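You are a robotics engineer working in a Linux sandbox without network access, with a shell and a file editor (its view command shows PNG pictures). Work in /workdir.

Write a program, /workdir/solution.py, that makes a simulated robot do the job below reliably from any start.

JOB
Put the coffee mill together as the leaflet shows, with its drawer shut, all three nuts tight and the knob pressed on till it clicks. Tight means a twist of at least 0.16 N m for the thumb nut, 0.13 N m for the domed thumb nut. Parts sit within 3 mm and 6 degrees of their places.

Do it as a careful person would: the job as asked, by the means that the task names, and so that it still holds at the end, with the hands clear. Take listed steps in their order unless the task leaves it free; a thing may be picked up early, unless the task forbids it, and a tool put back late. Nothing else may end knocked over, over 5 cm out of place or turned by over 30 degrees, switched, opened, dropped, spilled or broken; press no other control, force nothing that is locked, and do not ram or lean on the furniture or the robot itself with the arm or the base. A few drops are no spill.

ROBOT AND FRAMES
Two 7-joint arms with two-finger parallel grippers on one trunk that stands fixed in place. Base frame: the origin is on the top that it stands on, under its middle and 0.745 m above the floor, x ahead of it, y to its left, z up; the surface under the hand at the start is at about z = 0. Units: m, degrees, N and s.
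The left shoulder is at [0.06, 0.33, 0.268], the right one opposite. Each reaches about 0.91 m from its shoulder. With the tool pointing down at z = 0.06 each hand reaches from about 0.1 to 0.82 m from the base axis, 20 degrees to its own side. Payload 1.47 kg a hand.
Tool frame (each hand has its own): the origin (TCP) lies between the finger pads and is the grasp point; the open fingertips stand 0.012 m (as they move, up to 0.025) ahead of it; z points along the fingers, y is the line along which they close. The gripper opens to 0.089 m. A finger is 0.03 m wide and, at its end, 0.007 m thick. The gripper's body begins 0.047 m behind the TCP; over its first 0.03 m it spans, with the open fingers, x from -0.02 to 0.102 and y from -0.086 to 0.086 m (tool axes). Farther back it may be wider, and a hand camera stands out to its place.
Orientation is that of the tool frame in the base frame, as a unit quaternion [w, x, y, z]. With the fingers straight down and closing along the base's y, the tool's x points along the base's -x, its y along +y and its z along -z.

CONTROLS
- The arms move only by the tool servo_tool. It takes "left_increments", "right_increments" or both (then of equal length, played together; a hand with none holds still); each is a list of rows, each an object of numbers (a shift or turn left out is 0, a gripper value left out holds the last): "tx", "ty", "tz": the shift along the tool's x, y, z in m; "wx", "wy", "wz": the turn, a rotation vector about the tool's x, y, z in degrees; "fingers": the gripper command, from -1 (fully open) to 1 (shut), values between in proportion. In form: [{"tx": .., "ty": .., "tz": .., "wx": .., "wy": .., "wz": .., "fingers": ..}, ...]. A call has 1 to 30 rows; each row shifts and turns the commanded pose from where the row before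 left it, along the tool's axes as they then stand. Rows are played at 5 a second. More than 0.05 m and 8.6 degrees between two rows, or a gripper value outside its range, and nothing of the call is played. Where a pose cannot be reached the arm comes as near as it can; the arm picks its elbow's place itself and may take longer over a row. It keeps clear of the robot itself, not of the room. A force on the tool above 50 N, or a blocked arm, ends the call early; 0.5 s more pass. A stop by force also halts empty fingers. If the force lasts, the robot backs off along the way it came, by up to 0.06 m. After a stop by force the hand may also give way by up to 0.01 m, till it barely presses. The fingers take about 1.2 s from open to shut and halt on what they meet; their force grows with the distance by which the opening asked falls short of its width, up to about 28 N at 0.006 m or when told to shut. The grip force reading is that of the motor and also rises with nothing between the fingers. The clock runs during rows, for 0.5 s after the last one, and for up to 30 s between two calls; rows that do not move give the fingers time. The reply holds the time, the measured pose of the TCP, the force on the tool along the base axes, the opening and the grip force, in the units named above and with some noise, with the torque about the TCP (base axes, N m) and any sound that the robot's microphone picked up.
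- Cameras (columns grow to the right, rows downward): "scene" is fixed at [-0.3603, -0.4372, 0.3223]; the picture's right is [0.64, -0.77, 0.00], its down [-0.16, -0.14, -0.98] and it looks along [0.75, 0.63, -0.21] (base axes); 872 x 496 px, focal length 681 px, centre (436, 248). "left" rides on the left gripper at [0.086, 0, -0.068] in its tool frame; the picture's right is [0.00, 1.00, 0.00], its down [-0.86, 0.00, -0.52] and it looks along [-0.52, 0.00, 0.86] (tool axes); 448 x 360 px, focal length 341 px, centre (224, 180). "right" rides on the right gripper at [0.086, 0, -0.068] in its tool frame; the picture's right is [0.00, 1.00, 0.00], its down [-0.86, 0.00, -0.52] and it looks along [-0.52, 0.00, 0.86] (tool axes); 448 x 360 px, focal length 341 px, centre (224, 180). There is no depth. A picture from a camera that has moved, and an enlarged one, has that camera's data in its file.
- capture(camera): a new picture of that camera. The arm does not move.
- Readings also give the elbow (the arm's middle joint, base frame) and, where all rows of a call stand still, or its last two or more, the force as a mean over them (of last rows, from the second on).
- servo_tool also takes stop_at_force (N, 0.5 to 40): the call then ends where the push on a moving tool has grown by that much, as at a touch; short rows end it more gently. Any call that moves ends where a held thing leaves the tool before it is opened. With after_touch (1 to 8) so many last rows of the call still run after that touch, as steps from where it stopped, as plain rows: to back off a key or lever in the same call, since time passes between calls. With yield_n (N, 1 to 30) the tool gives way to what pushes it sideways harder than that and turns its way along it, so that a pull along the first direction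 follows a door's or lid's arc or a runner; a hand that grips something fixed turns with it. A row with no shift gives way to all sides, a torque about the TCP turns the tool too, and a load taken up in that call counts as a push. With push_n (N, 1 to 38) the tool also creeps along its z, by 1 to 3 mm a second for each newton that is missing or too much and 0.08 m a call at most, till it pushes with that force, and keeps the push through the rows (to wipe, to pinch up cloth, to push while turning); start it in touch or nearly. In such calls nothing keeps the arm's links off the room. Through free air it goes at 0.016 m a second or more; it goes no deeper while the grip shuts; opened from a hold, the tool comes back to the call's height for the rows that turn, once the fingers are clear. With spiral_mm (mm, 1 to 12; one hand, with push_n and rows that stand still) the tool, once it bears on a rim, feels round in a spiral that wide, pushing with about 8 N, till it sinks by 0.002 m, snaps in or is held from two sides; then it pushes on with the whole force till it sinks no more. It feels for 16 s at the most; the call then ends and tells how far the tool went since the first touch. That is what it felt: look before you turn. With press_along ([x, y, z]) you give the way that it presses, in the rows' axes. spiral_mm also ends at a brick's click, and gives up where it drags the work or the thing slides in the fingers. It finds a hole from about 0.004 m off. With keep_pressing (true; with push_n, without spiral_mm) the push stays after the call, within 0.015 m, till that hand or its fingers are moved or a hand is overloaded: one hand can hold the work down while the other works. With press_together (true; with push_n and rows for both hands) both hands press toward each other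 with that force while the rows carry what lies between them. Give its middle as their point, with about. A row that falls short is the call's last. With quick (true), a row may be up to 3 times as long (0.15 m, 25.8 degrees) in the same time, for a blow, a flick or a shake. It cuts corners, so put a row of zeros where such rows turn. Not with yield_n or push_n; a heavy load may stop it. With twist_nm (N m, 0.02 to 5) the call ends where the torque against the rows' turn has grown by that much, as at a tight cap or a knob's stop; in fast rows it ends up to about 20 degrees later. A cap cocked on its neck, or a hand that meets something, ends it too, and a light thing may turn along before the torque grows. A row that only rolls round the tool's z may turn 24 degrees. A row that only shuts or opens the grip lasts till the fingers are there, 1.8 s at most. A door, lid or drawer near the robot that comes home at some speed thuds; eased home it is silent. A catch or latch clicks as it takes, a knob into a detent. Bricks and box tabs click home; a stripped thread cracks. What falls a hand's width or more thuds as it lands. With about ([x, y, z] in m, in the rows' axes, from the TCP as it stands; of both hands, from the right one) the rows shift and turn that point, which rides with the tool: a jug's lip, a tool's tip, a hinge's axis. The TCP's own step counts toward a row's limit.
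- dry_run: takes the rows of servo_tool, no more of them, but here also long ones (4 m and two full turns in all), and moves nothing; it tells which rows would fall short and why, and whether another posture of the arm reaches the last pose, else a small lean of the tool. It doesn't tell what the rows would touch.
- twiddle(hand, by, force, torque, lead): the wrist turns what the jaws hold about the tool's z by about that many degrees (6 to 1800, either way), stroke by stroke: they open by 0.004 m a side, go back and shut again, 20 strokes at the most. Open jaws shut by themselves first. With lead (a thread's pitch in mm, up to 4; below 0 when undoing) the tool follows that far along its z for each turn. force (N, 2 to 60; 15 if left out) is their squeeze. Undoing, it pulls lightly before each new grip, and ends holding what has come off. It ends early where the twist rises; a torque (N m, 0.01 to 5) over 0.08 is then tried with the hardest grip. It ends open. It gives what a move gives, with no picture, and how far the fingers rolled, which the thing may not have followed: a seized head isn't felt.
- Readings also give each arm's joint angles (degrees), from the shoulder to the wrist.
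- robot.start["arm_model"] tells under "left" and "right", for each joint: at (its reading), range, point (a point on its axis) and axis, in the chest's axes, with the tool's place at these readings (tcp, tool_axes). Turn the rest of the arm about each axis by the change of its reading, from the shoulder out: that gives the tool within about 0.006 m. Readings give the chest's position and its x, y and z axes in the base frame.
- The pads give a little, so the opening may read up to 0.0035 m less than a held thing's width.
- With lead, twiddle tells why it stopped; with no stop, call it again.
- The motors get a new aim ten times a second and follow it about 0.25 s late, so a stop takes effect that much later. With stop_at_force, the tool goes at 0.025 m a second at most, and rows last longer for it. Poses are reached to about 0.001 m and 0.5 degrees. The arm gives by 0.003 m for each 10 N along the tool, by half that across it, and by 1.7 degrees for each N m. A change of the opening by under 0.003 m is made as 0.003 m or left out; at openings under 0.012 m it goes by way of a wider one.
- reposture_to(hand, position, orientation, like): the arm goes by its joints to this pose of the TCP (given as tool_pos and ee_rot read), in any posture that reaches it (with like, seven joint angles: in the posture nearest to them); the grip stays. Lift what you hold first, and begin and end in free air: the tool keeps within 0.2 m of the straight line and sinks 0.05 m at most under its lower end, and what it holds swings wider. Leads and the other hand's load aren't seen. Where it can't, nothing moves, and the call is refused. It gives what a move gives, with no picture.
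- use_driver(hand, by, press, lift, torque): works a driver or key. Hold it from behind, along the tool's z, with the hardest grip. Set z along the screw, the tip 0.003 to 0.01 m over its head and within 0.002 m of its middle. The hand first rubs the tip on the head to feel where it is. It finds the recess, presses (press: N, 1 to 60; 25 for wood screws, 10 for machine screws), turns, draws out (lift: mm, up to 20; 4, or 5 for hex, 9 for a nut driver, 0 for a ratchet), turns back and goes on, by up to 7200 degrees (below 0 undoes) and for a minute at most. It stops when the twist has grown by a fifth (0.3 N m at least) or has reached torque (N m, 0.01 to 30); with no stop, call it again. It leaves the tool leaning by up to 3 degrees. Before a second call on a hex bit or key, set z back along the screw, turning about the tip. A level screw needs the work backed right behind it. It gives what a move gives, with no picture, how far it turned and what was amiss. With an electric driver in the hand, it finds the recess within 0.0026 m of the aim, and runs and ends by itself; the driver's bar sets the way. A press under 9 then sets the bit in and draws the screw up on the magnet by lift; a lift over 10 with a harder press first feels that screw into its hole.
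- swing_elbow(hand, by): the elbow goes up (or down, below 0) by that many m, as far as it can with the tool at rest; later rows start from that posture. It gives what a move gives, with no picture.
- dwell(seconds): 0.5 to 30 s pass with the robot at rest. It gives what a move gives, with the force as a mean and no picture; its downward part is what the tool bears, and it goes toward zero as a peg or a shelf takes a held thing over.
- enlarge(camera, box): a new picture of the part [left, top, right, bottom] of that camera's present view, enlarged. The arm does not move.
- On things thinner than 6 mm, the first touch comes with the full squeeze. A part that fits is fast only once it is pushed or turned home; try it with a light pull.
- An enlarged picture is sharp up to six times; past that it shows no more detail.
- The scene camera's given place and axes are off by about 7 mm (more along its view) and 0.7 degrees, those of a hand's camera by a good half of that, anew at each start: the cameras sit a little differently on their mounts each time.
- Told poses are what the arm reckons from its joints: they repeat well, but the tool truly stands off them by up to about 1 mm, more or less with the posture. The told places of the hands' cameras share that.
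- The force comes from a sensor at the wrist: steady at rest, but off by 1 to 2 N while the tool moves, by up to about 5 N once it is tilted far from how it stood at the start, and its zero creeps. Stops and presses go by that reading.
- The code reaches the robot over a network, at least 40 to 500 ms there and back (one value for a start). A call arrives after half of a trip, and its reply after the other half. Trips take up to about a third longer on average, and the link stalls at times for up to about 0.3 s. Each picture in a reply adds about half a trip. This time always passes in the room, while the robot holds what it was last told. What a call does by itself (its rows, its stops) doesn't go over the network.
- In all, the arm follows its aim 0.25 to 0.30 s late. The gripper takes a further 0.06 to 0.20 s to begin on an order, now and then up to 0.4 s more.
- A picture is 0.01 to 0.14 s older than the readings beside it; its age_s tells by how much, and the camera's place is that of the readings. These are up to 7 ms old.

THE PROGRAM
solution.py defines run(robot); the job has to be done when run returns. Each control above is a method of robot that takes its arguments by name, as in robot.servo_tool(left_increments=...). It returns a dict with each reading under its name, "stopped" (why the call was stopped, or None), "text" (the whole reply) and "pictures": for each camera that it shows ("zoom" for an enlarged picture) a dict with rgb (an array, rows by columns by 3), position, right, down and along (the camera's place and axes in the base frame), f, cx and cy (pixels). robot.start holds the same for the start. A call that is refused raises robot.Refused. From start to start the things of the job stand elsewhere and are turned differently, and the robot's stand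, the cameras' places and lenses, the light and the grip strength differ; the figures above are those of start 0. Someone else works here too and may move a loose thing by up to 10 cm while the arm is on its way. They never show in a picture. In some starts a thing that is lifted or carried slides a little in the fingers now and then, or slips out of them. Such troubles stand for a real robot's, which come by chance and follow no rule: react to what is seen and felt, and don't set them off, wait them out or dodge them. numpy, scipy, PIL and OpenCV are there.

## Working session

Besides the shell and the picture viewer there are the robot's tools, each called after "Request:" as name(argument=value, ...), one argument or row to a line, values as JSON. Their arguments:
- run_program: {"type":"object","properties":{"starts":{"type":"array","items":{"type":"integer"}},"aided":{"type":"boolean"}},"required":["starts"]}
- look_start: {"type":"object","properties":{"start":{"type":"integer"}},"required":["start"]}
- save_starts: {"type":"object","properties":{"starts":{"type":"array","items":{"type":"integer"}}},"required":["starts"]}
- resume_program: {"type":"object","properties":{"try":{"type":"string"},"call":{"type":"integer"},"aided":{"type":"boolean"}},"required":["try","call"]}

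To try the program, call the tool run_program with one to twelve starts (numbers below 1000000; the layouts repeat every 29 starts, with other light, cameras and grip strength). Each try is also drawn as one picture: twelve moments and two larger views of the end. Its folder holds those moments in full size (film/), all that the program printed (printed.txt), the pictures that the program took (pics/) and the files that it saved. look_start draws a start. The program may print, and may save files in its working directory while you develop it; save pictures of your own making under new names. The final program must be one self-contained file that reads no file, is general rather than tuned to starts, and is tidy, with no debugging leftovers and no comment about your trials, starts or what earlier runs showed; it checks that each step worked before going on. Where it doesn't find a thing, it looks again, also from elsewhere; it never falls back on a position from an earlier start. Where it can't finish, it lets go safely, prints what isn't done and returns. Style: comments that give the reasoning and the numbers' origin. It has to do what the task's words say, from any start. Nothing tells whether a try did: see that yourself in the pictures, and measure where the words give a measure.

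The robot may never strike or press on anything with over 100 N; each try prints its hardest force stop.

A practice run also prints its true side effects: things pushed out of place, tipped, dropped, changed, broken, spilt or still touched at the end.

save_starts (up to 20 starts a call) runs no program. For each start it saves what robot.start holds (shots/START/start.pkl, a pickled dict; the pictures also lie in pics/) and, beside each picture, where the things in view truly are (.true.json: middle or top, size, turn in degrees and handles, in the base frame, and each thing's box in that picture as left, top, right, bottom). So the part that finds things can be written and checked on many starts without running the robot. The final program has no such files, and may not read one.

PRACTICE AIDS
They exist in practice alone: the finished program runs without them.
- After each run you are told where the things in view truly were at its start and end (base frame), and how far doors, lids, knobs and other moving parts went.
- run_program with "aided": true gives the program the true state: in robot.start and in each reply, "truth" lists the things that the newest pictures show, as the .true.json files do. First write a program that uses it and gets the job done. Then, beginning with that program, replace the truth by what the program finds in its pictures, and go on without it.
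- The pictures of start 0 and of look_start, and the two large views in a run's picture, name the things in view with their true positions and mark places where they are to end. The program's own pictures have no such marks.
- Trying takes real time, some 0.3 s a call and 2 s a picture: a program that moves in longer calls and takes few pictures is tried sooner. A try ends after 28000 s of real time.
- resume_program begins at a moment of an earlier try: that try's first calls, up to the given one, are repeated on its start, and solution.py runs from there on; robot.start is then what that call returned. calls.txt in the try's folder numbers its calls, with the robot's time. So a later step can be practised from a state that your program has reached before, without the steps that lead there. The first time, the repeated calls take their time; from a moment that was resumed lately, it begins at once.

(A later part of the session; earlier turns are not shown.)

```bash
cd /workdir && cat src/e_find.py src/f_grip.py
```

```text
# ---------------------------------------------------------------------------------------------
# Finding things: colour suggests spots, a scan of the edges suggests poses there, and the pose
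# that the pictures bear out best after fitting is taken.
# ---------------------------------------------------------------------------------------------
TABLE = ((60, 660), (-540, 660))  # the x and y that are searched: what the two hands reach
GRID = 4.0
CELLS = np.stack(np.meshgrid(*(np.arange(a, b, GRID) for a, b in TABLE), 0, indexing="ij"), -1)[:, :, 0]


def best_views(pictures, point, blockers, count=4):
    """The pictures that show the point unhidden and most centrally."""
    around = point + 12.0 * np.array([X, -X, Y, -Y, Z])
    ranked = [(-p.shows(around, blockers).sum() + norm((p.project(point) - p.size / 2) / p.size), p) for p in pictures]
    return [p for rank, p in sorted(ranked, key=lambda r: r[0])[:count] if rank < -1]


def stuff_maps(pictures, height, blockers):
    """What the pictures say each cell of the table is made of, if it lies at that height."""
    points = (CELLS + height * Z).reshape(-1, 3)
    total, count = np.zeros((len(points), len(STUFFS)), np.float32), np.full(len(points), 0.5, np.float32)
    for picture in pictures:
        seen = picture.shows(points, blockers)
        total[seen] += picture.stuff_at(points[seen])
        count[seen] += 1
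    return (total / count[:, None]).reshape(*CELLS.shape[:2], -1)


def anchor(shape):
    """The middle of a shape's coloured faces, which is what the maps show of it."""
    return shape.skin[shape.stuff != "wood"].mean(0)


def spots(shape, levels, count):
    """Where the maps hold the shape's colours, in its size, with other colours round about."""
    half = int(shape.radius / GRID) + 8
    coloured, merit = shape.stuff != "wood", 0
    for spin in np.arange(0, shape.period or 1, 15):
        flat = apply(turn(Z, spin), shape.skin - anchor(shape))[:, :2]
        i, j = np.clip(np.rint(flat / GRID).astype(int) + half, 0, 2 * half).T
        stencils = {}
        for stuff in set(shape.stuff[coloured]):
            inside = np.zeros((2 * half + 1,) * 2, np.float32)
            inside[i[shape.stuff == stuff], j[shape.stuff == stuff]] = 1
            around = cv2.dilate(inside, np.ones((9, 9))) - cv2.dilate(inside, np.ones((3, 3)))
            stencils[STUFFS.index(stuff)] = np.sqrt(inside.sum()) * (inside / inside.sum() - around / around.sum())
        for maps in levels:
            merit = np.maximum(merit, sum(cv2.filter2D(maps[..., k], -1, s) for k, s in stencils.items()))
    # Parts lie on wood, so a spot amid cloth or beyond the table's edge counts for less.
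    nearby = cv2.blur(levels[0], (2 * half + 5,) * 2)
    merit = merit * (nearby[..., 0] + 0.02) / (nearby.sum(-1) + 0.02)
    peaks = np.argwhere((merit == ndimage.maximum_filter(merit, 9)) & (merit > 0.1 * merit.max()))
    peaks = peaks[np.argsort(-merit[tuple(peaks.T)])[:count]]
    return peaks * GRID + [TABLE[0][0], TABLE[1][0]]


def attitudes(shape, least, most):
    """The ways a shape may be turned, with its axis between so many degrees off the vertical."""
    step = np.clip(560 / shape.radius, 6, 24)  # about 10 mm at its far end
    spins = np.arange(0, shape.period, step) if shape.period else [0]
    tilt_step = 20 if shape.period else step
    for tilt in np.linspace(least, most, int(np.ceil((most - least) / tilt_step)) + 1):
        count = max(1, round(360 * np.sin(np.radians(tilt)) / tilt_step))
        for bearing, spin in itertools.product(np.arange(count) * 360 / count, spins):
            yield turn(Z, bearing) @ turn(Y, tilt) @ turn(Z, spin - bearing)


def lowest(shape, pose):
    return float((shape.points @ pose[2, :3]).min() + pose[2, 3])


def tilt_of(pose):
    return angle(pose[:3, 2], Z)


def guesses(shape, spot, pictures, tilts, blockers, reach=15.0, heights=(0, 19), count=4):
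    """The likeliest poses of a shape that rests near the spot, on the table or on a board."""
    within = np.clip(shape.radius / 16, 1.8, 5)
    shifts = lattice(1.4 * within, (-reach, reach), (-reach, reach), heights)
    found = []
    for pose in attitudes(shape, *tilts):
        x, y, _ = apply(pose, anchor(shape))
        pose = shift(spot[0] - x, spot[1] - y, -lowest(shape, pose)) @ pose
        merit = scan(shape, pose, shifts, pictures, within, blockers)
        found.append((merit.max(), shift(shifts[merit.argmax()]) @ pose))
    found.sort(key=lambda f: -f[0])
    return [pose for _, pose in found[:count]]


def belief(shape, pose, pictures, blockers):
    """How well edges and colours bear a pose out: true ones get over 0.5, false ones well under."""
    if lowest(shape, pose) < -4:
        return 0.0
    colour = min(1.0, colour_match(shape, pose, pictures, blockers) / 0.4)
    return agreement(shape, pose, pictures, blockers) * colour


def settle(shape, poses, pictures, blockers, slack=None):
    """Fits the shape from each of the poses, and gives the best belief with its pose."""
    reaches = (5, 3.5, 2.5, 2, 1.5, 1.2, 0.8, 0.6)[0 if shape.radius > 40 else 2:]
    fitted = [fit(shape, pose, pictures, reaches, slack, blockers) for pose in poses]
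    return max(((belief(shape, pose, pictures, blockers), pose) for pose in fitted), key=lambda f: f[0])


FLAT = (10, 10, 1, 0.2, 0.2, 10)  # slack for what stands flat on the table


def find_flat(shape, pictures, blockers, spins, count):
    """For big things that colour doesn't give away: poses from a scan of the whole table, the best first."""
    shifts = lattice(11, *((a - 360, b - 360) for a, b in TABLE), (0, 0))
    poses = [shift(360, 360) @ turn(Z, spin) for spin in spins]
    merit = np.array([scan(shape, pose, shifts, pictures, 7, most=50) for pose in poses])
    found = []
    for _ in range(count):
        turned, moved = np.unravel_index(merit.argmax(), merit.shape)
        alike = np.abs(wrap(np.subtract(spins, spins[turned]), 180)) < 40
        merit[np.ix_(alike, norm(shifts - shifts[moved], axis=1) < 100)] = -1
        pose = fit(shape, shift(shifts[moved]) @ poses[turned], pictures, (9, 6, 4), FLAT, blockers)
        # Long edges fit anywhere along their length, so it is slid both ways till the others fit too.
        for axis in (0, 1, 0):
            slides = np.outer(np.arange(-180, 181, 3), pose[:3, axis])
            pose = shift(slides[scan(shape, pose, slides, pictures, 3, blockers, 200).argmax()]) @ pose
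        pose = fit(shape, pose, pictures, (5, 3, 2, 1.5), FLAT, blockers)
        found.append((agreement(shape, pose, pictures, blockers, 1.0), pose))
    return sorted(found, key=lambda f: -f[0])


def overlap(shape, pose, solids):
    """How deep the shape would reach into other things."""
    points = apply(pose, shape.skin)
    return -min((other.distance(apply(inv(at), points)).min() for other, at in solids), default=0.0)


def recognise(shape, spot, pictures, tilts, blockers, heights=(0, 19)):
    """The belief in the shape's best pose near that spot, and that pose."""
    if not pictures:
        return 0.0, None
    reach = 15 if shape.radius < 50 else 22
    sure, pose = settle(shape, guesses(shape, spot, pictures, tilts, blockers, reach, heights), pictures, blockers)
    return (sure if overlap(shape, pose, blockers) < 4 else 0.0), pose


def footprint(shape, pose, margin):
    """The cells of the table that a thing covers."""
    cells = np.rint((apply(pose, shape.skin)[:, :2] - CELLS[0, 0, :2]) / GRID).astype(int)
    cells = cells[((cells >= 0) & (cells < CELLS.shape[:2])).all(1)]
    free = np.ones(CELLS.shape[:2], np.uint8)
    free[tuple(cells.T)] = 0
    return cv2.distanceTransform(free, cv2.DIST_L2, 3) * GRID <= margin


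class Thing:
    def __init__(self, name, shape, pose=None, sites=()):
        self.name, self.shape, self.pose, self.sites = name, shape, pose, sites
        self.due = None      # its place in the mill's frame, once it is on the mill
        self.done = False    # whether its step is finished and checked
        self.missed_at = None
        self.shifted = False  # whether it has just been set down upright in the open
        self.failures = []   # the tool poses (with their hands) at which taking or fitting it failed

    @property
    def middle(self):
        return apply(self.pose, self.shape.middle)

    def lose(self):
        self.missed_at, self.pose, self.due = self.middle, None, None


class Scene:
    """What is known to stand where."""

    SURE = 0.55  # in close pictures, true poses get 0.6 to 0.9, and a wrong shape hardly 0.5

    def __init__(self, parts, shoulders):
        self.case, self.leaflet = Thing("case", CASE), Thing("leaflet", LEAFLET)
        self.parts, self.boards = parts, []
        self.fixtures = [Thing("robot", FOOT, np.eye(4))] + [Thing("robot", ARM_BASE, shift(*s[:2])) for s in shoulders]
        self.bare = np.zeros(CELLS.shape[:2], bool)

    def blockers(self, *but):
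        things = (self.case, self.leaflet, *self.fixtures, *self.parts)
        return [(t.shape, t.pose) for t in things if t.pose is not None and t not in but]

    def solids(self, *but):
        return self.blockers(*but) + [(t.shape, t.pose) for t in self.boards]

    @property
    def mill(self):
        return [self.case] + [part for part in self.parts if part.due is not None]

    def move_mill(self, pose):
        for part in self.mill[1:]:
            part.pose = pose @ inv(self.case.pose) @ part.pose
        self.case.pose = pose

    def find_case(self, pictures):
        best = (0.35, None)
        for spot in spots(CASE, [stuff_maps(pictures, CASE_TOP, ())], 4):
            views = best_views(pictures, np.r_[spot, CASE_TOP], (), 5)
            if views and best[0] < self.SURE:
                poses = guesses(CASE, spot, views, (0, 0), (), 28, (CASE.low[2],) * 2, 8)
                best = max(best, settle(CASE, poses, views, (), FLAT), key=lambda f: f[0])
        if best[1] is not None:
            self.move_mill(best[1])
        return best[1] is not None

    def find_surroundings(self, pictures):
        sure, pose = find_flat(LEAFLET, pictures, self.blockers(self.leaflet), range(-24, 25, 3), 4)[0]
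        self.leaflet.pose = pose if sure > 0.3 else self.leaflet.pose
        blockers, self.boards, tops = self.blockers(), [], [HOLDER, BATTENS]
        for sure, pose in find_flat(BOARD, pictures, blockers, range(-90, 90, 6), 10):
            if tops and sure > 0.35 and all(norm(pose[:2, 3] - board.pose[:2, 3]) > 235 for board in self.boards):
                # What stands on a board tells which of the two it is, and which way round.
                kinds = [(top, pose @ turn(Z, spin)) for top in tops for spin in (0, 180)]
                top, pose = max(kinds, key=lambda kind: agreement(*kind, pictures, blockers, 1.5))
                tops.remove(top)
                self.boards += [Thing("board", BOARD, pose), Thing("stand", top, pose)]
        # Cloth, the room beyond the table and whatever wasn't seen don't look like wood.  Thin streaks are glare.
        other = cv2.blur(stuff_maps(pictures, 5, blockers)[..., STUFFS.index("wood")], (3, 3)) < 0.4
        self.bare = ~ndimage.binary_opening(other, np.ones((6, 6)))

    def find_parts(self, pictures, look_closer):
        """Looks for the parts whose places aren't known.

        What stands upright and plain to see is taken first, which leaves few spots for the rest.
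        """
        levels = [stuff_maps(pictures, height, self.blockers()) for height in (8, 20, 32)]

        def account_for(shape, pose):
            for maps in levels:
                maps[footprint(shape, pose, 8)] = 0

        for blocker in self.blockers():
            account_for(*blocker)
        for tilts, count in (((0, 0), 3), ((0, 40), 5), ((50, 180), 3)):
            for part in sorted((p for p in self.parts if p.pose is None), key=lambda p: -p.shape.radius):
                shape = part.shape
                # A round part has few ways to lie, so all of them are tried early.
                ways = (0, 180) if not shape.period and (shape.radius < 30 or tilts[1]) else tilts
                for spot in spots(shape, levels, count):
                    blockers, point = self.blockers(), np.r_[spot, 15]
                    if not tilts[1]:
                        sure, pose = recognise(shape, spot, best_views(pictures, point, blockers), ways, blockers)
                        if sure < 0.5:
                            continue
                        point = apply(pose, shape.middle)
                    sure, pose = recognise(shape, spot, look_closer(point, shape.radius + 14), ways, blockers)
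                    trace("candidate", part.name, spot, ways, round(sure, 2))
                    if sure > self.SURE:
                        part.pose = pose
                        account_for(shape, pose)
                        self.bare |= footprint(shape, pose, 10)
                        break

    def free_spots(self, part, keep_off):
        """Level places on bare wood with room for the part and a hand, the nearest first."""
        def covered(solids, margin):
            return np.any([footprint(*solid, margin) for solid in solids] or [~self.bare & self.bare], axis=0)

        on_board = covered([(t.shape, t.pose) for t in self.boards], 6)
        level = ndimage.binary_erosion(on_board, iterations=3) | ~on_board
        big = [solid for solid in self.blockers(part) if solid[0].radius > 90] + keep_off
        small = [solid for solid in self.solids(part) if solid[0] is not BOARD]
        room = GRID * ndimage.distance_transform_edt(np.pad(self.bare & level & ~covered(small, 8) & ~covered(big, 50), 1))
        lack = np.maximum(part.shape.radius + 40 - room[1:-1, 1:-1], 0)
        cost = np.where(lack < 35, lack / 10, np.inf) + norm(CELLS - part.middle, axis=-1) / 200
        cost += norm(CELLS - self.case.pose[:3, 3], axis=-1) / 200
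        found = []
        while len(found) < 3 and cost.min() < np.inf:
            cell = np.unravel_index(cost.argmin(), cost.shape)
            found.append(CELLS[cell] + on_board[cell] * BOARD_TOP * Z)
            cost[norm(CELLS - CELLS[cell], axis=-1) < 110] = np.inf
        return found
# ---------------------------------------------------------------------------------------------
# Choosing a grip that suits both where a part lies and where it is to go.
# ---------------------------------------------------------------------------------------------
class Site:
    """Where pads can bear on a part: along a line `band` long, on two sides `width` apart.

    The pose lies midway, with y across the pads and z along the line, down through the part.
    """

    def __init__(self, at, width, band, cost=0.0):
        self.pose, self.width, self.band, self.cost = at @ DOWN, width, band, cost

    def grips(self, lean):
        """Tool poses in the part's frame, with their costs.  Deep and central grips hold best."""
        line = np.linspace(-0.5, 0.5, 21) * self.band
        across, along = line * np.sin(np.radians(lean)), line * np.cos(np.radians(lean))
        for x, depth in itertools.product((0, -6, 6, -10, 10), (3.5, 5, 6.5, 8.5, 11, 15, 20)):
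            covered = self.band * np.mean((np.abs(x - across) < 14) & (depth - along > PAD_END))
            if covered > min(4.0, 0.55 * self.band):
                cost = 2 * max(0.0, 1 - covered / min(self.band, 16)) + 0.5 * (x / 10) ** 2 + (3 / depth) ** 2
                yield self.cost + cost, self.pose @ turn(Y, lean) @ shift(-x, 0, depth - tip_ahead(self.width))


class Seat:
    """Where a part is to go: poses on a base that are all as good, and the way in as shifts from them.

    The base is looked at from the first place on that way.
    """

    def __init__(self, base, places, way, rest=0.0):
        """`rest` is how far above its place the part comes to rest, if it must then be screwed or pressed."""
        self.base, self.places, self.rest = base, places, rest
        self.way = [shift(step) for step in np.array(way, float)]

    def pose(self, index, step=np.eye(4)):
        return self.base.pose @ step @ shift(z=self.rest) @ self.places[index]

    def sweep(self, index, points, step):
        """Where points (in the part's frame) pass on the way in."""
        way = [self.pose(index, at) for at in (*self.way, np.eye(4))]
        return np.vstack([apply(p, points) for a, b in zip(way, way[1:]) for p in between(a, b, step)])


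def any_way_round(pose):
    return [pose @ turn(Z, spin) for spin in range(0, 360, 15)]


Plan = collections.namedtuple("Plan", "cost hand start grip width spread index")
STAND_OFF = 45.0  # the hand comes in along its fingers from that far back
SEATED = 3.0      # a part that stops within that of its place has got there; on a rim it stops 5 mm short or more
# Where a part that bears on a rim is tried next.  With play and chamfers, each try covers about 1 mm round it.
FEELING_ROUND = [radius * turn(Z, bearing)[:3, 0] for radius, bearings in
                 ((1.3, (90, 270, 0, 180)), (2.4, (45, 225, 135, 315, 90, 270, 0, 180))) for bearing in bearings]


def tightness(least):
    """The cost of passing that near to something.  Things are located to about 0.5 mm."""
    return np.inf if least < 1.0 else (max(0.0, 4.5 - least) / 2.5) ** 2


def room_to_grip(tool, width, own, solids):
    """The cost, and how much wider than the part the fingers should be as they come or go."""
    cost = tightness(gap(apply(tool, hull(round(width + 2))), solids, 5))
    if cost == np.inf:
        return np.inf, 0
    choices = []
    for spread, penalty in ((14, 0.0), (8, 0.4)):
        points = hull(round(min(width + spread, FULL_OPEN)))
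        sweep = np.vstack([apply(tool @ shift(z=-back), points) for back in (0, 6, 14, 26, STAND_OFF)])
        choices.append((max(cost, tightness(gap(sweep, solids + [own], 5))) + penalty, spread))
        if choices[-1][0] <= cost + 0.4:
            break
    return min(choices)


def best_plan(scene, hands, part, seat, most=16.0):
    """The best way to take the part and bring it to the seat without letting go, if one costs under `most`."""
    shape, solids, loose = part.shape, scene.solids(part), scene.blockers(part, *scene.mill)
    # With its y level, a round part that lies offers a grip in which both fingers are equally high.
    starts = [part.pose] if shape.period else any_way_round(part.pose @ turn(Z, heading(part.pose[2, :2])))
    places = [seat.pose(index) for index in range(len(seat.places))]
    free = [i for i in range(len(places)) if gap(seat.sweep(i, shape.skin[:700], 8) + 4 * Z, loose) > 2]

    def picking_room(index, grip, width):
        return room_to_grip(starts[index] @ grip, width, (shape, starts[index]), solids)

    def placing_room(index, grip, width):
        room, _ = room_to_grip(places[index] @ grip, width, (shape, places[index]), solids)
        if room < np.inf:
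            room = max(room, tightness(gap(seat.sweep(index, apply(grip, hull(round(width))), 12), solids, 5)))
        return room, 0

    def ranked(hand, grip, poses, indices):
        """Each option as (cost, whether room is counted in, index).  What has failed before is shunned."""
        def cost(tool):
            near = [apart(tool, pose) for failed, pose in part.failures if failed is hand]
            return hand.strain(tool) + 2.0 * sum(far < 40 and turned < 25 for far, turned in near)

        return sorted(option for i in indices if (option := (cost(poses[i] @ grip), False, i))[0] < np.inf)

    def offers():
        for hand in hands:
            if hand.part is part:
                grip = inv(hand.hold)
                yield hand, "held", 0.0, grip, hand.gripped, [(0.0, True, 0)], ranked(hand, grip, places, free)
                return
        for hand, site, lean in itertools.product(hands, part.sites, range(-165, 181, 15)):
            rough = site.pose @ turn(Y, lean) @ shift(z=-15)
            picking = ranked(hand, rough, starts, range(len(starts)))
            placing = picking and ranked(hand, rough, places, free)
            for kind, (cost, grip) in enumerate(site.grips(lean) if placing else ()):
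                yield hand, (site, lean, kind), cost, grip, site.width, list(picking), list(placing)

    queue, order, sifted, rooms = [], itertools.count(), set(), {("held", 0, 0): (0, 0)}

    def enqueue(offer):
        if offer[-1] and offer[-2]:
            heapq.heappush(queue, (offer[2] + offer[-1][0][0] + offer[-2][0][0], next(order), offer))

    for offer in offers():
        enqueue(offer)
    # Room is costly to work out, so it is only added to whatever is cheapest so far.
    while queue and queue[0][0] < most and len(rooms) < 4000:
        total, _, offer = heapq.heappop(queue)
        hand, key, _, grip, width, *ends = offer
        if (hand, key) not in sifted:
            sifted.add((hand, key))
            for options, poses in zip(ends[key == "held":], (starts, places)[key == "held":]):
                hit = collide([poses[i] @ grip for _, _, i in options], sketch(round(width + 2)), solids)
                options[:] = itertools.compress(options, ~hit)
            if key == "held" or all(ends) and shape.distance(apply(grip, hull(round(width + 2)))).min() > 0.2:
                enqueue(offer)
            continue
        (_, picked, start), (_, placed, index) = (options[0] for options in ends)
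        if picked and placed:
            return Plan(total, hand, starts[start], grip, width, rooms[key, 0, start][1], index)
        end = int(not placed)
        strain, _, index = ends[end].pop(0)
        if (key, end, index) not in rooms:
            rooms[key, end, index] = (picking_room, placing_room)[end](index, grip, width)
        room = rooms[key, end, index][0]
        poses = (places[index], seat.pose(index, seat.way[0])) if end else (starts[index],)
        if room < np.inf and all(hand.plain_posture(pose @ grip) is not None for pose in poses):
            bisect.insort(ends[end], (strain + room, True, index))
        enqueue(offer)
    return None


def kit():
    """The parts in the leaflet's order, each with the places where it can be gripped."""
    def across(at, width, band):
        return [Site(at @ turn(Z, spin), width, band) for spin in (0, 180)]

    def round_by(radius, low, high, cost=0.0):
        return [Site(shift(z=(low + high) / 2), 2 * radius, high - low, cost)]

    return [
        Thing("drawer", DRAWER, sites=[site for x in (20, 30, 45) for site in across(shift(x, 0, 24), 56, 18)]),
        Thing("spindle", SPINDLE, sites=round_by(4.9, 66, 88) + round_by(4.9, 46, 68, 0.3)),
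        Thing("burr ring", RING, sites=round_by(23, 17, 27)),
        # The hopper is wider than the fingers open.  Flat pads on its curved wall stay 5.2 mm apart.
        Thing("hopper", HOPPER, sites=across(shift(0, 43.4, 38), 5.2, 8)),
        Thing("bridge bar", BRIDGE, sites=across(shift(z=3.9) @ turn(Z, 90), 22, 7.8)),
        *(Thing("thumb nut", NUT, sites=round_by(11.6, 4, 14)) for _ in range(2)),
        *(Thing("half lid", LID, sites=[Site(at, 13.8, 9) for at in any_way_round(shift(27, 0, 20.5))]) for _ in range(2)),
        Thing("notched wheel", WHEEL, sites=round_by(16.6, 0, 11.8)),
        Thing("crank", CRANK, sites=across(shift(29, 0, 7.4), 11.6, 7)),
        Thing("domed nut", DOME, sites=round_by(10.6, 0, 12)),
        Thing("knob", KNOB, sites=round_by(13.4, 15, 28))]
```

```bash
cd /workdir && cat src/g_work.py
```

```text
# ---------------------------------------------------------------------------------------------
# The two hands in the scene: getting about, looking, picking up and putting down.
# ---------------------------------------------------------------------------------------------
class Bench:
    def __init__(self, robot):
        readings = dict(robot.start)
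        self.hands = [Hand(robot, name, readings) for name in ("right", "left")]
        self.scene = Scene(kit(), [hand.shoulder for hand in self.hands])

    def other(self, hand):
        return self.hands[hand is self.hands[0]]

    def hand_for(self, point):
        """The hand on whose side of the case the point lies."""
        return self.hands[int(point[1] > self.scene.case.pose[1, 3])]

    def round_about(self, hand, *but):
        return self.scene.solids(hand.part, *but) + self.other(hand).solids()

    # ---- getting about ----

    def routes(self, hand, goal):
        """Ways to the goal, the lower ones first: straight up, by the joints through some postures, and straight down.

        Long straight moves would wind the spare joint up little by little, till the arm sticks.
        """
        start = hand.pose
        lowest_top = min(start[2, 3], goal[2, 3])
        if norm(start[:2, 3] - goal[:2, 3]) > 130:
            # On a long way a load keeps above the cloths, and an empty hand above all that may have been moved.
            lowest_top = max(lowest_top, 120) if hand.part else 200
        for unwind, top in itertools.product((False, True), lowest_top + np.array([0, 30, 65, 110, 160, 220, 290])):
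            up, over = (shift(z=max(0.0, top - pose[2, 3])) @ pose for pose in (start, goal))
            first, last = hand.joints.solve(up, hand.read("joint angles")), hand.plain_posture(over)
            if first is not None and last is not None:
                # With the upper arm upright, the first and third joints can undo each other.
                upright = [[first[0] + k * first[2], 0, (1 - k) * first[2], 100, 0, 80, first[6]] for k in (0, 1)]
                yield up, np.array([first, *upright * unwind, last]), over

    def travel(self, hand, goal):
        """Takes the hand, with what it holds, to the goal by the first way that is free."""
        points, solids, ends = hand.points(), self.round_about(hand), (hand.pose, goal)
        room = [gap(apply(end, points), solids) for end in ends]

        def free(pose):
            # Close to the ends the way can't be wider than it is there.
            away = [norm(pose[:2, 3] - end[:2, 3]) + 2 * apart(pose, end)[1] for end in ends]
            need = min(20, *(r + 0.3 * a for r, a in zip(room, away))) - 1.5
            return gap(apply(pose, points), solids, need + 1) > need

        far, turned = apart(*ends)
        if far < 130 and turned < 20 and all(map(free, between(*ends, 15))) and hand.reaches(goal):
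            return hand.move(goal, 25.0)
        refusals = 0
        for up, postures, over in self.routes(hand, goal):
            across = [hand.joints.forward(a + t * (b - a)) for a, b in zip(postures, postures[1:])
                      for t in np.linspace(0, 1, int(norm(b - a) / 4) + 2)]
            if refusals < 4 and all(map(free, between(hand.pose, up, 18) + across + between(over, goal, 18))):
                if apart(hand.pose, up)[0] > 3:
                    hand.move(up, 25.0 if hand.part else 40.0)
                if not all(map(hand.reposture, postures[1:])):
                    refusals += 1
                    trace("refused", postures)
                elif apart(hand.pose, goal)[0] < 3:
                    return None
                elif hand.reaches(goal):
                    return hand.move(goal, 25.0 if hand.part else 40.0)
                else:
                    break
        raise Setback(f"the {hand.name} hand has no free way")

    def park(self, hand):
        if apart(hand.pose, hand.parking)[0] > 20:
            self.travel(hand, hand.parking)

    # ---- looking ----

    def view(self, hand, target, distance, bearing, pitch, unlike=(), blockers=()):
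        """Brings the camera about so far from the target, from another side than the pictures `unlike`."""
        self.park(self.other(hand))
        options = []
        for farther, round_by, steeper in itertools.product((0, 50, -40), range(-180, 180, 20), (0, -14, 14)):
            tool = camera_pose(target, distance + farther, bearing + round_by, pitch + steeper)
            eye = (tool @ CAMERA)[:3, 3]
            cost = 0.6 * hand.strain(tool) + (round_by / 70) ** 2 + (steeper / 20) ** 2 + (farther / 70) ** 2
            cost += sum((max(0, 38 - angle(eye - target, p.eye - target)) / 9) ** 2 for p in unlike)
            options.append((cost, tool, eye))
        options = [option for option in sorted(options, key=lambda o: o[0])[:60] if option[0] < np.inf]
        around = target + 12.0 * np.array([X, -X, Y, -Y, Z])

        def hidden(eye):
            return sum(shape.hides(apply(inv(at), around), apply(inv(at), eye)).sum() for shape, at in blockers)

        tries = 0
        for _, tool, _ in sorted(options, key=lambda o: o[0] + hidden(o[2])):
            if tries < 8 and gap(apply(tool, hand.points()), self.scene.solids(hand.part), 30) > 25:
                try:
                    return self.travel(hand, tool)
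                except Setback:
                    tries += 1
        raise Setback(f"the {hand.name} hand finds no place to look from")

    def look_closer(self, point, radius, hand=None, blockers=None):
        """Enlarged pictures of the point from two sides, one from each for every radius given."""
        hand, pictures, radii = hand or self.hand_for(point), [], np.atleast_1d(radius)
        blockers = self.scene.blockers() if blockers is None else blockers
        for _ in range(2):
            bearing = twist_of(hand.pose)
            self.view(hand, point, max(250, 2.6 * radii[0]), bearing, 59, pictures[:1], blockers)
            pictures += [hand.look(point, r) for r in radii]
        return pictures

    def look_sideways(self, hand, shots):
        """Pictures (target, radius) from where the hand is and from either side, without turning it.

        Seen like this, what is left of the camera's error is the same for a part and for its seat.
        """
        home, pictures = hand.pose, [[hand.look(*shot)] for shot in shots]
        points, solids = hand.points(), self.round_about(hand)
        for aside in (1, -1):
            for offset in ((0, 50, -10), (0, 45, -45), (-30, 30, -40), (30, 20, -50)):
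                goal = home @ shift(*np.multiply(offset, (1, aside, 1)))
                way = np.vstack([apply(pose, points) for pose in between(hand.pose, goal, 15)[1:]])
                if hand.stretch(goal) > 195 and gap(way, solids) > 6:
                    hand.move(goal)
                    for series, shot in zip(pictures, shots):
                        series.append(hand.look(*shot))
                    break
        self.travel(hand, home)
        return pictures

    def survey(self, distance=340, pitch=75, rows=(230, 450)):
        """Whole pictures of all the table within reach, each hand taking its side."""
        pictures = {}
        for hand, columns in zip(self.hands, ((-370, -230, -90, 50), (520, 380, 240, 100))):
            pictures[hand] = []
            for i, y in enumerate(columns):
                for x in rows[::1 if i % 2 else -1]:
                    target = np.array([x, y, 0.0])
                    bearing = heading(target - hand.shoulder) + 45 * hand.side
                    self.view(hand, target, distance, hand.side * max(0, hand.side * bearing), pitch)
                    pictures[hand].append(hand.look())
        return pictures

    def get_bearings(self):
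        """Surveys the table and finds out how the hands' cameras sit."""
        pictures, tips = self.survey(), {}
        for hand in self.hands[::-1]:
            hand.wood = wood_colour(pictures[hand])
            self.view(hand, np.array([230.0, 90.0, 0.0]), 380, 30 * hand.side, 59)
            shots = [hand.look(apply(hand.pose, (0, y, 0)), 27) for y in (-48, 48)]
            hand.open_to(30)
            hand.wait(0.2)
            shots.append(hand.look(apply(hand.pose, (0, 0, 10)), 30))
            hand.open_to(FULL_OPEN)
            tips[hand] = [(pose, picture) for picture in shots for _, pose in picture.blockers]
            for picture in shots:
                picture.blockers = []
            hand.mount = rough_mount(tips[hand])
            for picture in pictures[hand]:
                picture.wood = hand.wood
                picture.set_mount(hand.mount)
        everything = sum(pictures.values(), [])
        if not self.scene.find_case(everything):
            raise Setback("the case wasn't found")
        for hand in self.hands:
            top, of_case = apply(self.scene.case.pose, (0, 0, CASE_TOP)), []
            for distance, bearing, pitch in ((230, 0, 59), (370, 0, 70), (330, 70, 50), (270, 140, 70)):
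                self.view(hand, top, distance, hand.side * bearing, pitch)
                of_case.append(hand.look(top, 120))
            self.scene.case.pose, hand.mount = calibrate(hand.mount, self.scene.case.pose, of_case, tips[hand])
            trace("mount", hand.name, hand.mount[:3, 3], rotvec(hand.mount), self.scene.case.pose[:3, 3], agreement(CASE, self.scene.case.pose, of_case))
            for picture in pictures[hand]:
                picture.set_mount(hand.mount)
        self.scene.find_surroundings(everything)
        self.scene.find_parts(everything, self.look_closer)

    def look_for(self, thing, point):
        """Finds a part, or the case, that isn't where it was: first round that point, then all over the table."""
        scene = self.scene
        hand = next((hand for hand in self.hands if hand.part), self.hand_for(point))
        for survey in (None, (340, 75, (230, 450)), (400, 62, (190, 490))):
            pictures = [] if not survey else sum(self.survey(*survey).values(), [])
            for _ in range(0 if survey else 3):
                self.view(hand, point * [1, 1, 0], 400, twist_of(hand.pose), 72, pictures)
                pictures.append(hand.look())
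            if thing is scene.case and scene.find_case(pictures):
                return
            scene.find_parts(pictures, self.look_closer)
            if thing is not scene.case and thing.pose is not None:
                return
        raise Setback(f"the {thing.name} is nowhere to be seen")

    def measure(self, part, pictures, slack=None):
        """Fits a resting part anew.  A tilt too small to be told from none is taken as none."""
        shape, blockers = part.shape, self.scene.blockers(part)
        pose = fit(shape, part.pose, pictures, (4, 3, 2, 1.5, 1.2, 0.8, 0.6), slack, blockers)
        if tilt_of(pose) < max(1.2, 80 / shape.radius):
            pose = spun(pose, apply(pose, shape.middle), swing(pose[:3, 2], Z))
            pose = fit(shape, pose, pictures, (0.8, 0.6, 0.5), (5, 5, 5, 0.01, 0.01, 10), blockers)
        return agreement(shape, pose, pictures, blockers), pose

    def measure_case(self, pictures, *but):
        """Fits the case anew, and with it all that is on it.  Tells whether it is still about where it was."""
        scene = self.scene
        blockers = scene.blockers(scene.case, *but)
        pose = fit(CASE, scene.case.pose, pictures, (6, 4, 3, 2, 1.2, 0.8, 0.6), (5, 5, 2, 0.1, 0.1, 3), blockers)
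        sure = agreement(CASE, pose, pictures, blockers)
        trace("case", round(sure, 2), (pose - scene.case.pose)[:3, 3], rotvec(pose @ inv(scene.case.pose))[2], show=(pictures, [(CASE, pose)]))
        if sure > 0.45:
            scene.move_mill(pose)
        return sure > 0.45

    def look_at_mill(self, hand, focus, radius):
        """Measures the case from where the hand is, and gives enlarged pictures of the focus."""
        top = apply(self.scene.case.pose, CASE_TOP * Z)
        wide, close = self.look_sideways(hand, [(top, 110), (focus, radius)])
        if not self.measure_case(wide, hand.part) and not self.measure_case(self.look_closer(top, 110, hand, []), hand.part):
            self.look_for(self.scene.case, top)
            raise Setback("the case has moved")
        return close

    # ---- picking up ----

    def pick(self, part, plan):
        hand, shape, part.pose = plan.hand, part.shape, plan.start
        trace("plan", part.name, plan.hand.name, round(plan.cost, 1), "tilt", round(angle((part.pose @ plan.grip)[:3, 2], -Z)), "grip", plan.grip[:3, 3], plan.spread)
        part.failures.append((hand, part.pose @ plan.grip))
        self.park(self.other(hand))
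        self.travel(hand, part.pose @ plan.grip @ shift(z=-STAND_OFF))
        hand.open_to(plan.width + plan.spread)
        pictures, = self.look_sideways(hand, [(part.middle, shape.radius + 8)])
        sure, pose = self.measure(part, pictures)
        trace("before pick", round(sure, 2), apply(pose, shape.middle) - part.middle, round(tilt_of(pose), 1), show=(pictures, [(shape, pose)]))
        tool = pose @ plan.grip
        far, turned = apart(tool, part.pose @ plan.grip)
        part.pose = pose
        if sure < 0.45:
            part.lose()
        if sure < 0.45 or far > 6 or turned > 10:
            raise Setback(f"the {part.name} isn't where it was")
        hand.move(tool @ shift(z=-STAND_OFF), step=15.0)
        blocked = hand.feel(tool, 6.0, 5.0)
        if not blocked or apart(hand.pose, tool)[0] < 2:
            hand.align(hand.pose @ shift(z=-0.7) if blocked else tool)
            hand.open_to(0)
            hand.wait(0.2)
        trace("gripped", blocked, hand.opening, plan.width, hand.read("wrist_force"))
        # The pads give by up to 3.5 mm.
        if not max(plan.width - 4.5, 0.4) < hand.opening < plan.width + 2.5:
            hand.open_to(plan.width + plan.spread)
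            hand.move(hand.pose @ shift(z=-STAND_OFF), step=15.0)
            raise Setback(f"the grip on the {part.name} failed")
        # The shutting fingers draw the part to their middle.
        hand.hold = shift(y=-(inv(hand.pose) @ tool)[1, 3]) @ inv(hand.pose) @ pose
        hand.part, hand.gripped = part, hand.opening
        hand.last_seen = self.see_in_hand(hand, hand.hold)
        part.failures.pop()
        hand.move(shift(z=20) @ hand.pose, step=8.0)

    def see_in_hand(self, hand, near, search=False):
        """The belief in the held part's pose as the hand's camera shows it, and that pose in the tool frame."""
        shape, tool = hand.part.shape, hand.pose
        starts = [tool @ near]
        picture = hand.look(apply(starts[0], shape.middle), shape.radius + 8)
        picture.blockers = fingers(tool, hand.opening)
        if search:
            # Between flat pads a part can only slide in their plane, and swing round the line across them.
            shifts = lattice(1.5, (-12, 12), (0, 0), (-9, 15)) @ tool[:3, :3].T
            swung = [spun(starts[0], apply(tool, 18 * Z), by * tool[:3, 1]) for by in range(-42, 43, 6)]
            merits = [scan(shape, pose, shifts, [picture], 1.2) for pose in swung]
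            starts += [shift(shifts[merits[i].argmax()]) @ swung[i] for i in np.argsort(-np.max(merits, 1))[:4]]
        slack = (2, 0.5, 2, 3, 6, 3)
        poses = [fit(shape, pose, [picture], (2.5, 1.5, 1, 0.6, 0.4, 0.3), slack, (), tool[:3, :3]) for pose in starts]
        sure, pose = max(((agreement(shape, pose, [picture]), pose) for pose in poses), key=lambda f: f[0])
        change = inv(tool) @ pose @ inv(near)
        trace("in hand", round(sure, 2), apply(change, apply(near, shape.middle)) - apply(near, shape.middle), rotvec(change), show=([picture], [(shape, pose)]))
        return sure, inv(tool) @ pose

    def has_slid(self, hand):
        """Tells whether the held part has slid in the fingers, and allows for it."""
        sure_before, before = hand.last_seen
        sure, seen = self.see_in_hand(hand, before)
        if sure < 0.85 * sure_before:
            sure, seen = self.see_in_hand(hand, before, search=True)
        centre = shift(hand.part.shape.middle)
        far, turned = apart(seen @ centre, before @ centre)
        # One picture places a part to about 0.7 mm and 1 degree.
        if far < 1.8 and turned < 3 or sure < 0.6 * sure_before:
            return False
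        hand.hold, hand.last_seen = seen @ inv(before) @ hand.hold, (sure, seen)
        hand.part.pose = hand.pose @ hand.hold
        return True

    # ---- putting down ----

    def hover(self, hand, seat, index):
        """Brings the held part to the start of the seat's way, and measures both."""
        def go():
            self.travel(hand, seat.pose(index, seat.way[0]) @ inv(hand.hold))

        go()
        if self.has_slid(hand):
            go()
        base = seat.base
        if base in self.scene.mill:
            close = self.look_at_mill(hand, seat.pose(index)[:3, 3], hand.part.shape.radius + 12)
            # The crank is the only base that can turn by itself.
            slack = (1, 1, 1, 0.01, 0.01, 2 if base.shape is CRANK else 0.01)
            pose = fit(base.shape, base.pose, close, (2.5, 1.5, 1, 0.6, 0.4), slack, self.scene.blockers(base, hand.part))
            trace("base", round(agreement(base.shape, pose, close, self.scene.blockers(base, hand.part)), 2), (pose - base.pose)[:3, 3], show=(close, [(base.shape, pose)]))
            if base is self.scene.case:
                self.scene.move_mill(pose)
            base.pose = pose
            self.has_slid(hand)

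    def lower(self, hand, seat, index):
        """Lowers the held part on to its seat by feel."""
        def tool(step=np.eye(4)):
            return seat.pose(index, step) @ inv(hand.hold)

        def short():
            return (hand.pose - tool())[2, 3]

        hand.align(tool(seat.way[0]))
        if not hand.feel(tool(seat.way[-1]), 4.0, 5.0):
            self.has_slid(hand)
            hand.align(tool(seat.way[-1]))
            met = hand.feel(shift(z=-4) @ tool(), 4.0, 3.0)
            trace("fed", met, (hand.pose - tool())[:3, 3])
        if seat.base not in self.scene.mill:
            return
        for count, aside in enumerate(FEELING_ROUND):
            if short() < SEATED:
                return
            hand.move(shift(z=2.5) @ hand.pose)
            if count % 4 == 0 and self.has_slid(hand):
                aside = 0 * aside
            hand.align(shift(aside + short() * Z) @ tool())
            hand.feel(shift(aside - 4 * Z) @ tool(), 4.0, 2.0)
            trace("felt round", aside, (hand.pose - tool())[:3, 3], hand.read("wrist_force"))
        if short() > SEATED:
            hand.part.failures.append((hand, tool()))
            hand.move(shift(z=max(0.0, (tool(seat.way[0]) - hand.pose)[2, 3])) @ hand.pose, 8.0)
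            raise Setback(f"the {hand.part.name} doesn't go on")

    def let_go(self, hand):
        part, tool = hand.part, hand.pose
        _, spread = room_to_grip(tool, hand.gripped, (part.shape, part.pose), self.scene.solids(part))
        hand.part = None
        hand.open_to(hand.gripped + (spread or 7))
        hand.move(tool @ shift(z=-STAND_OFF), step=12.0)

    def resting_plan(self, part, keep_off):
        """A seat on the table and a plan for it: upright if that can be done, or else on its side."""
        table, spots_free = Thing("table", None, np.eye(4)), self.scene.free_spots(part, keep_off)
        sideways = [turn(axis, 90) for axis in ((Y, -Y, X, -X) if part.shape.period else (Y,))]
        for attitudes in ([np.eye(4)], sideways):
            resting = [shift(z=-lowest(part.shape, pose)) @ pose for pose in attitudes]
            places = [shift(spot) @ spin @ shift(-apply(pose, part.shape.middle) * [1, 1, 0]) @ pose
                      for spot in spots_free for spin in any_way_round(np.eye(4)) for pose in resting]
            seat = Seat(table, places, [(0, 0, 35), (0, 0, 6)])
            plan = best_plan(self.scene, self.hands, part, seat)
            if plan:
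                return seat, plan
        return None, None
```

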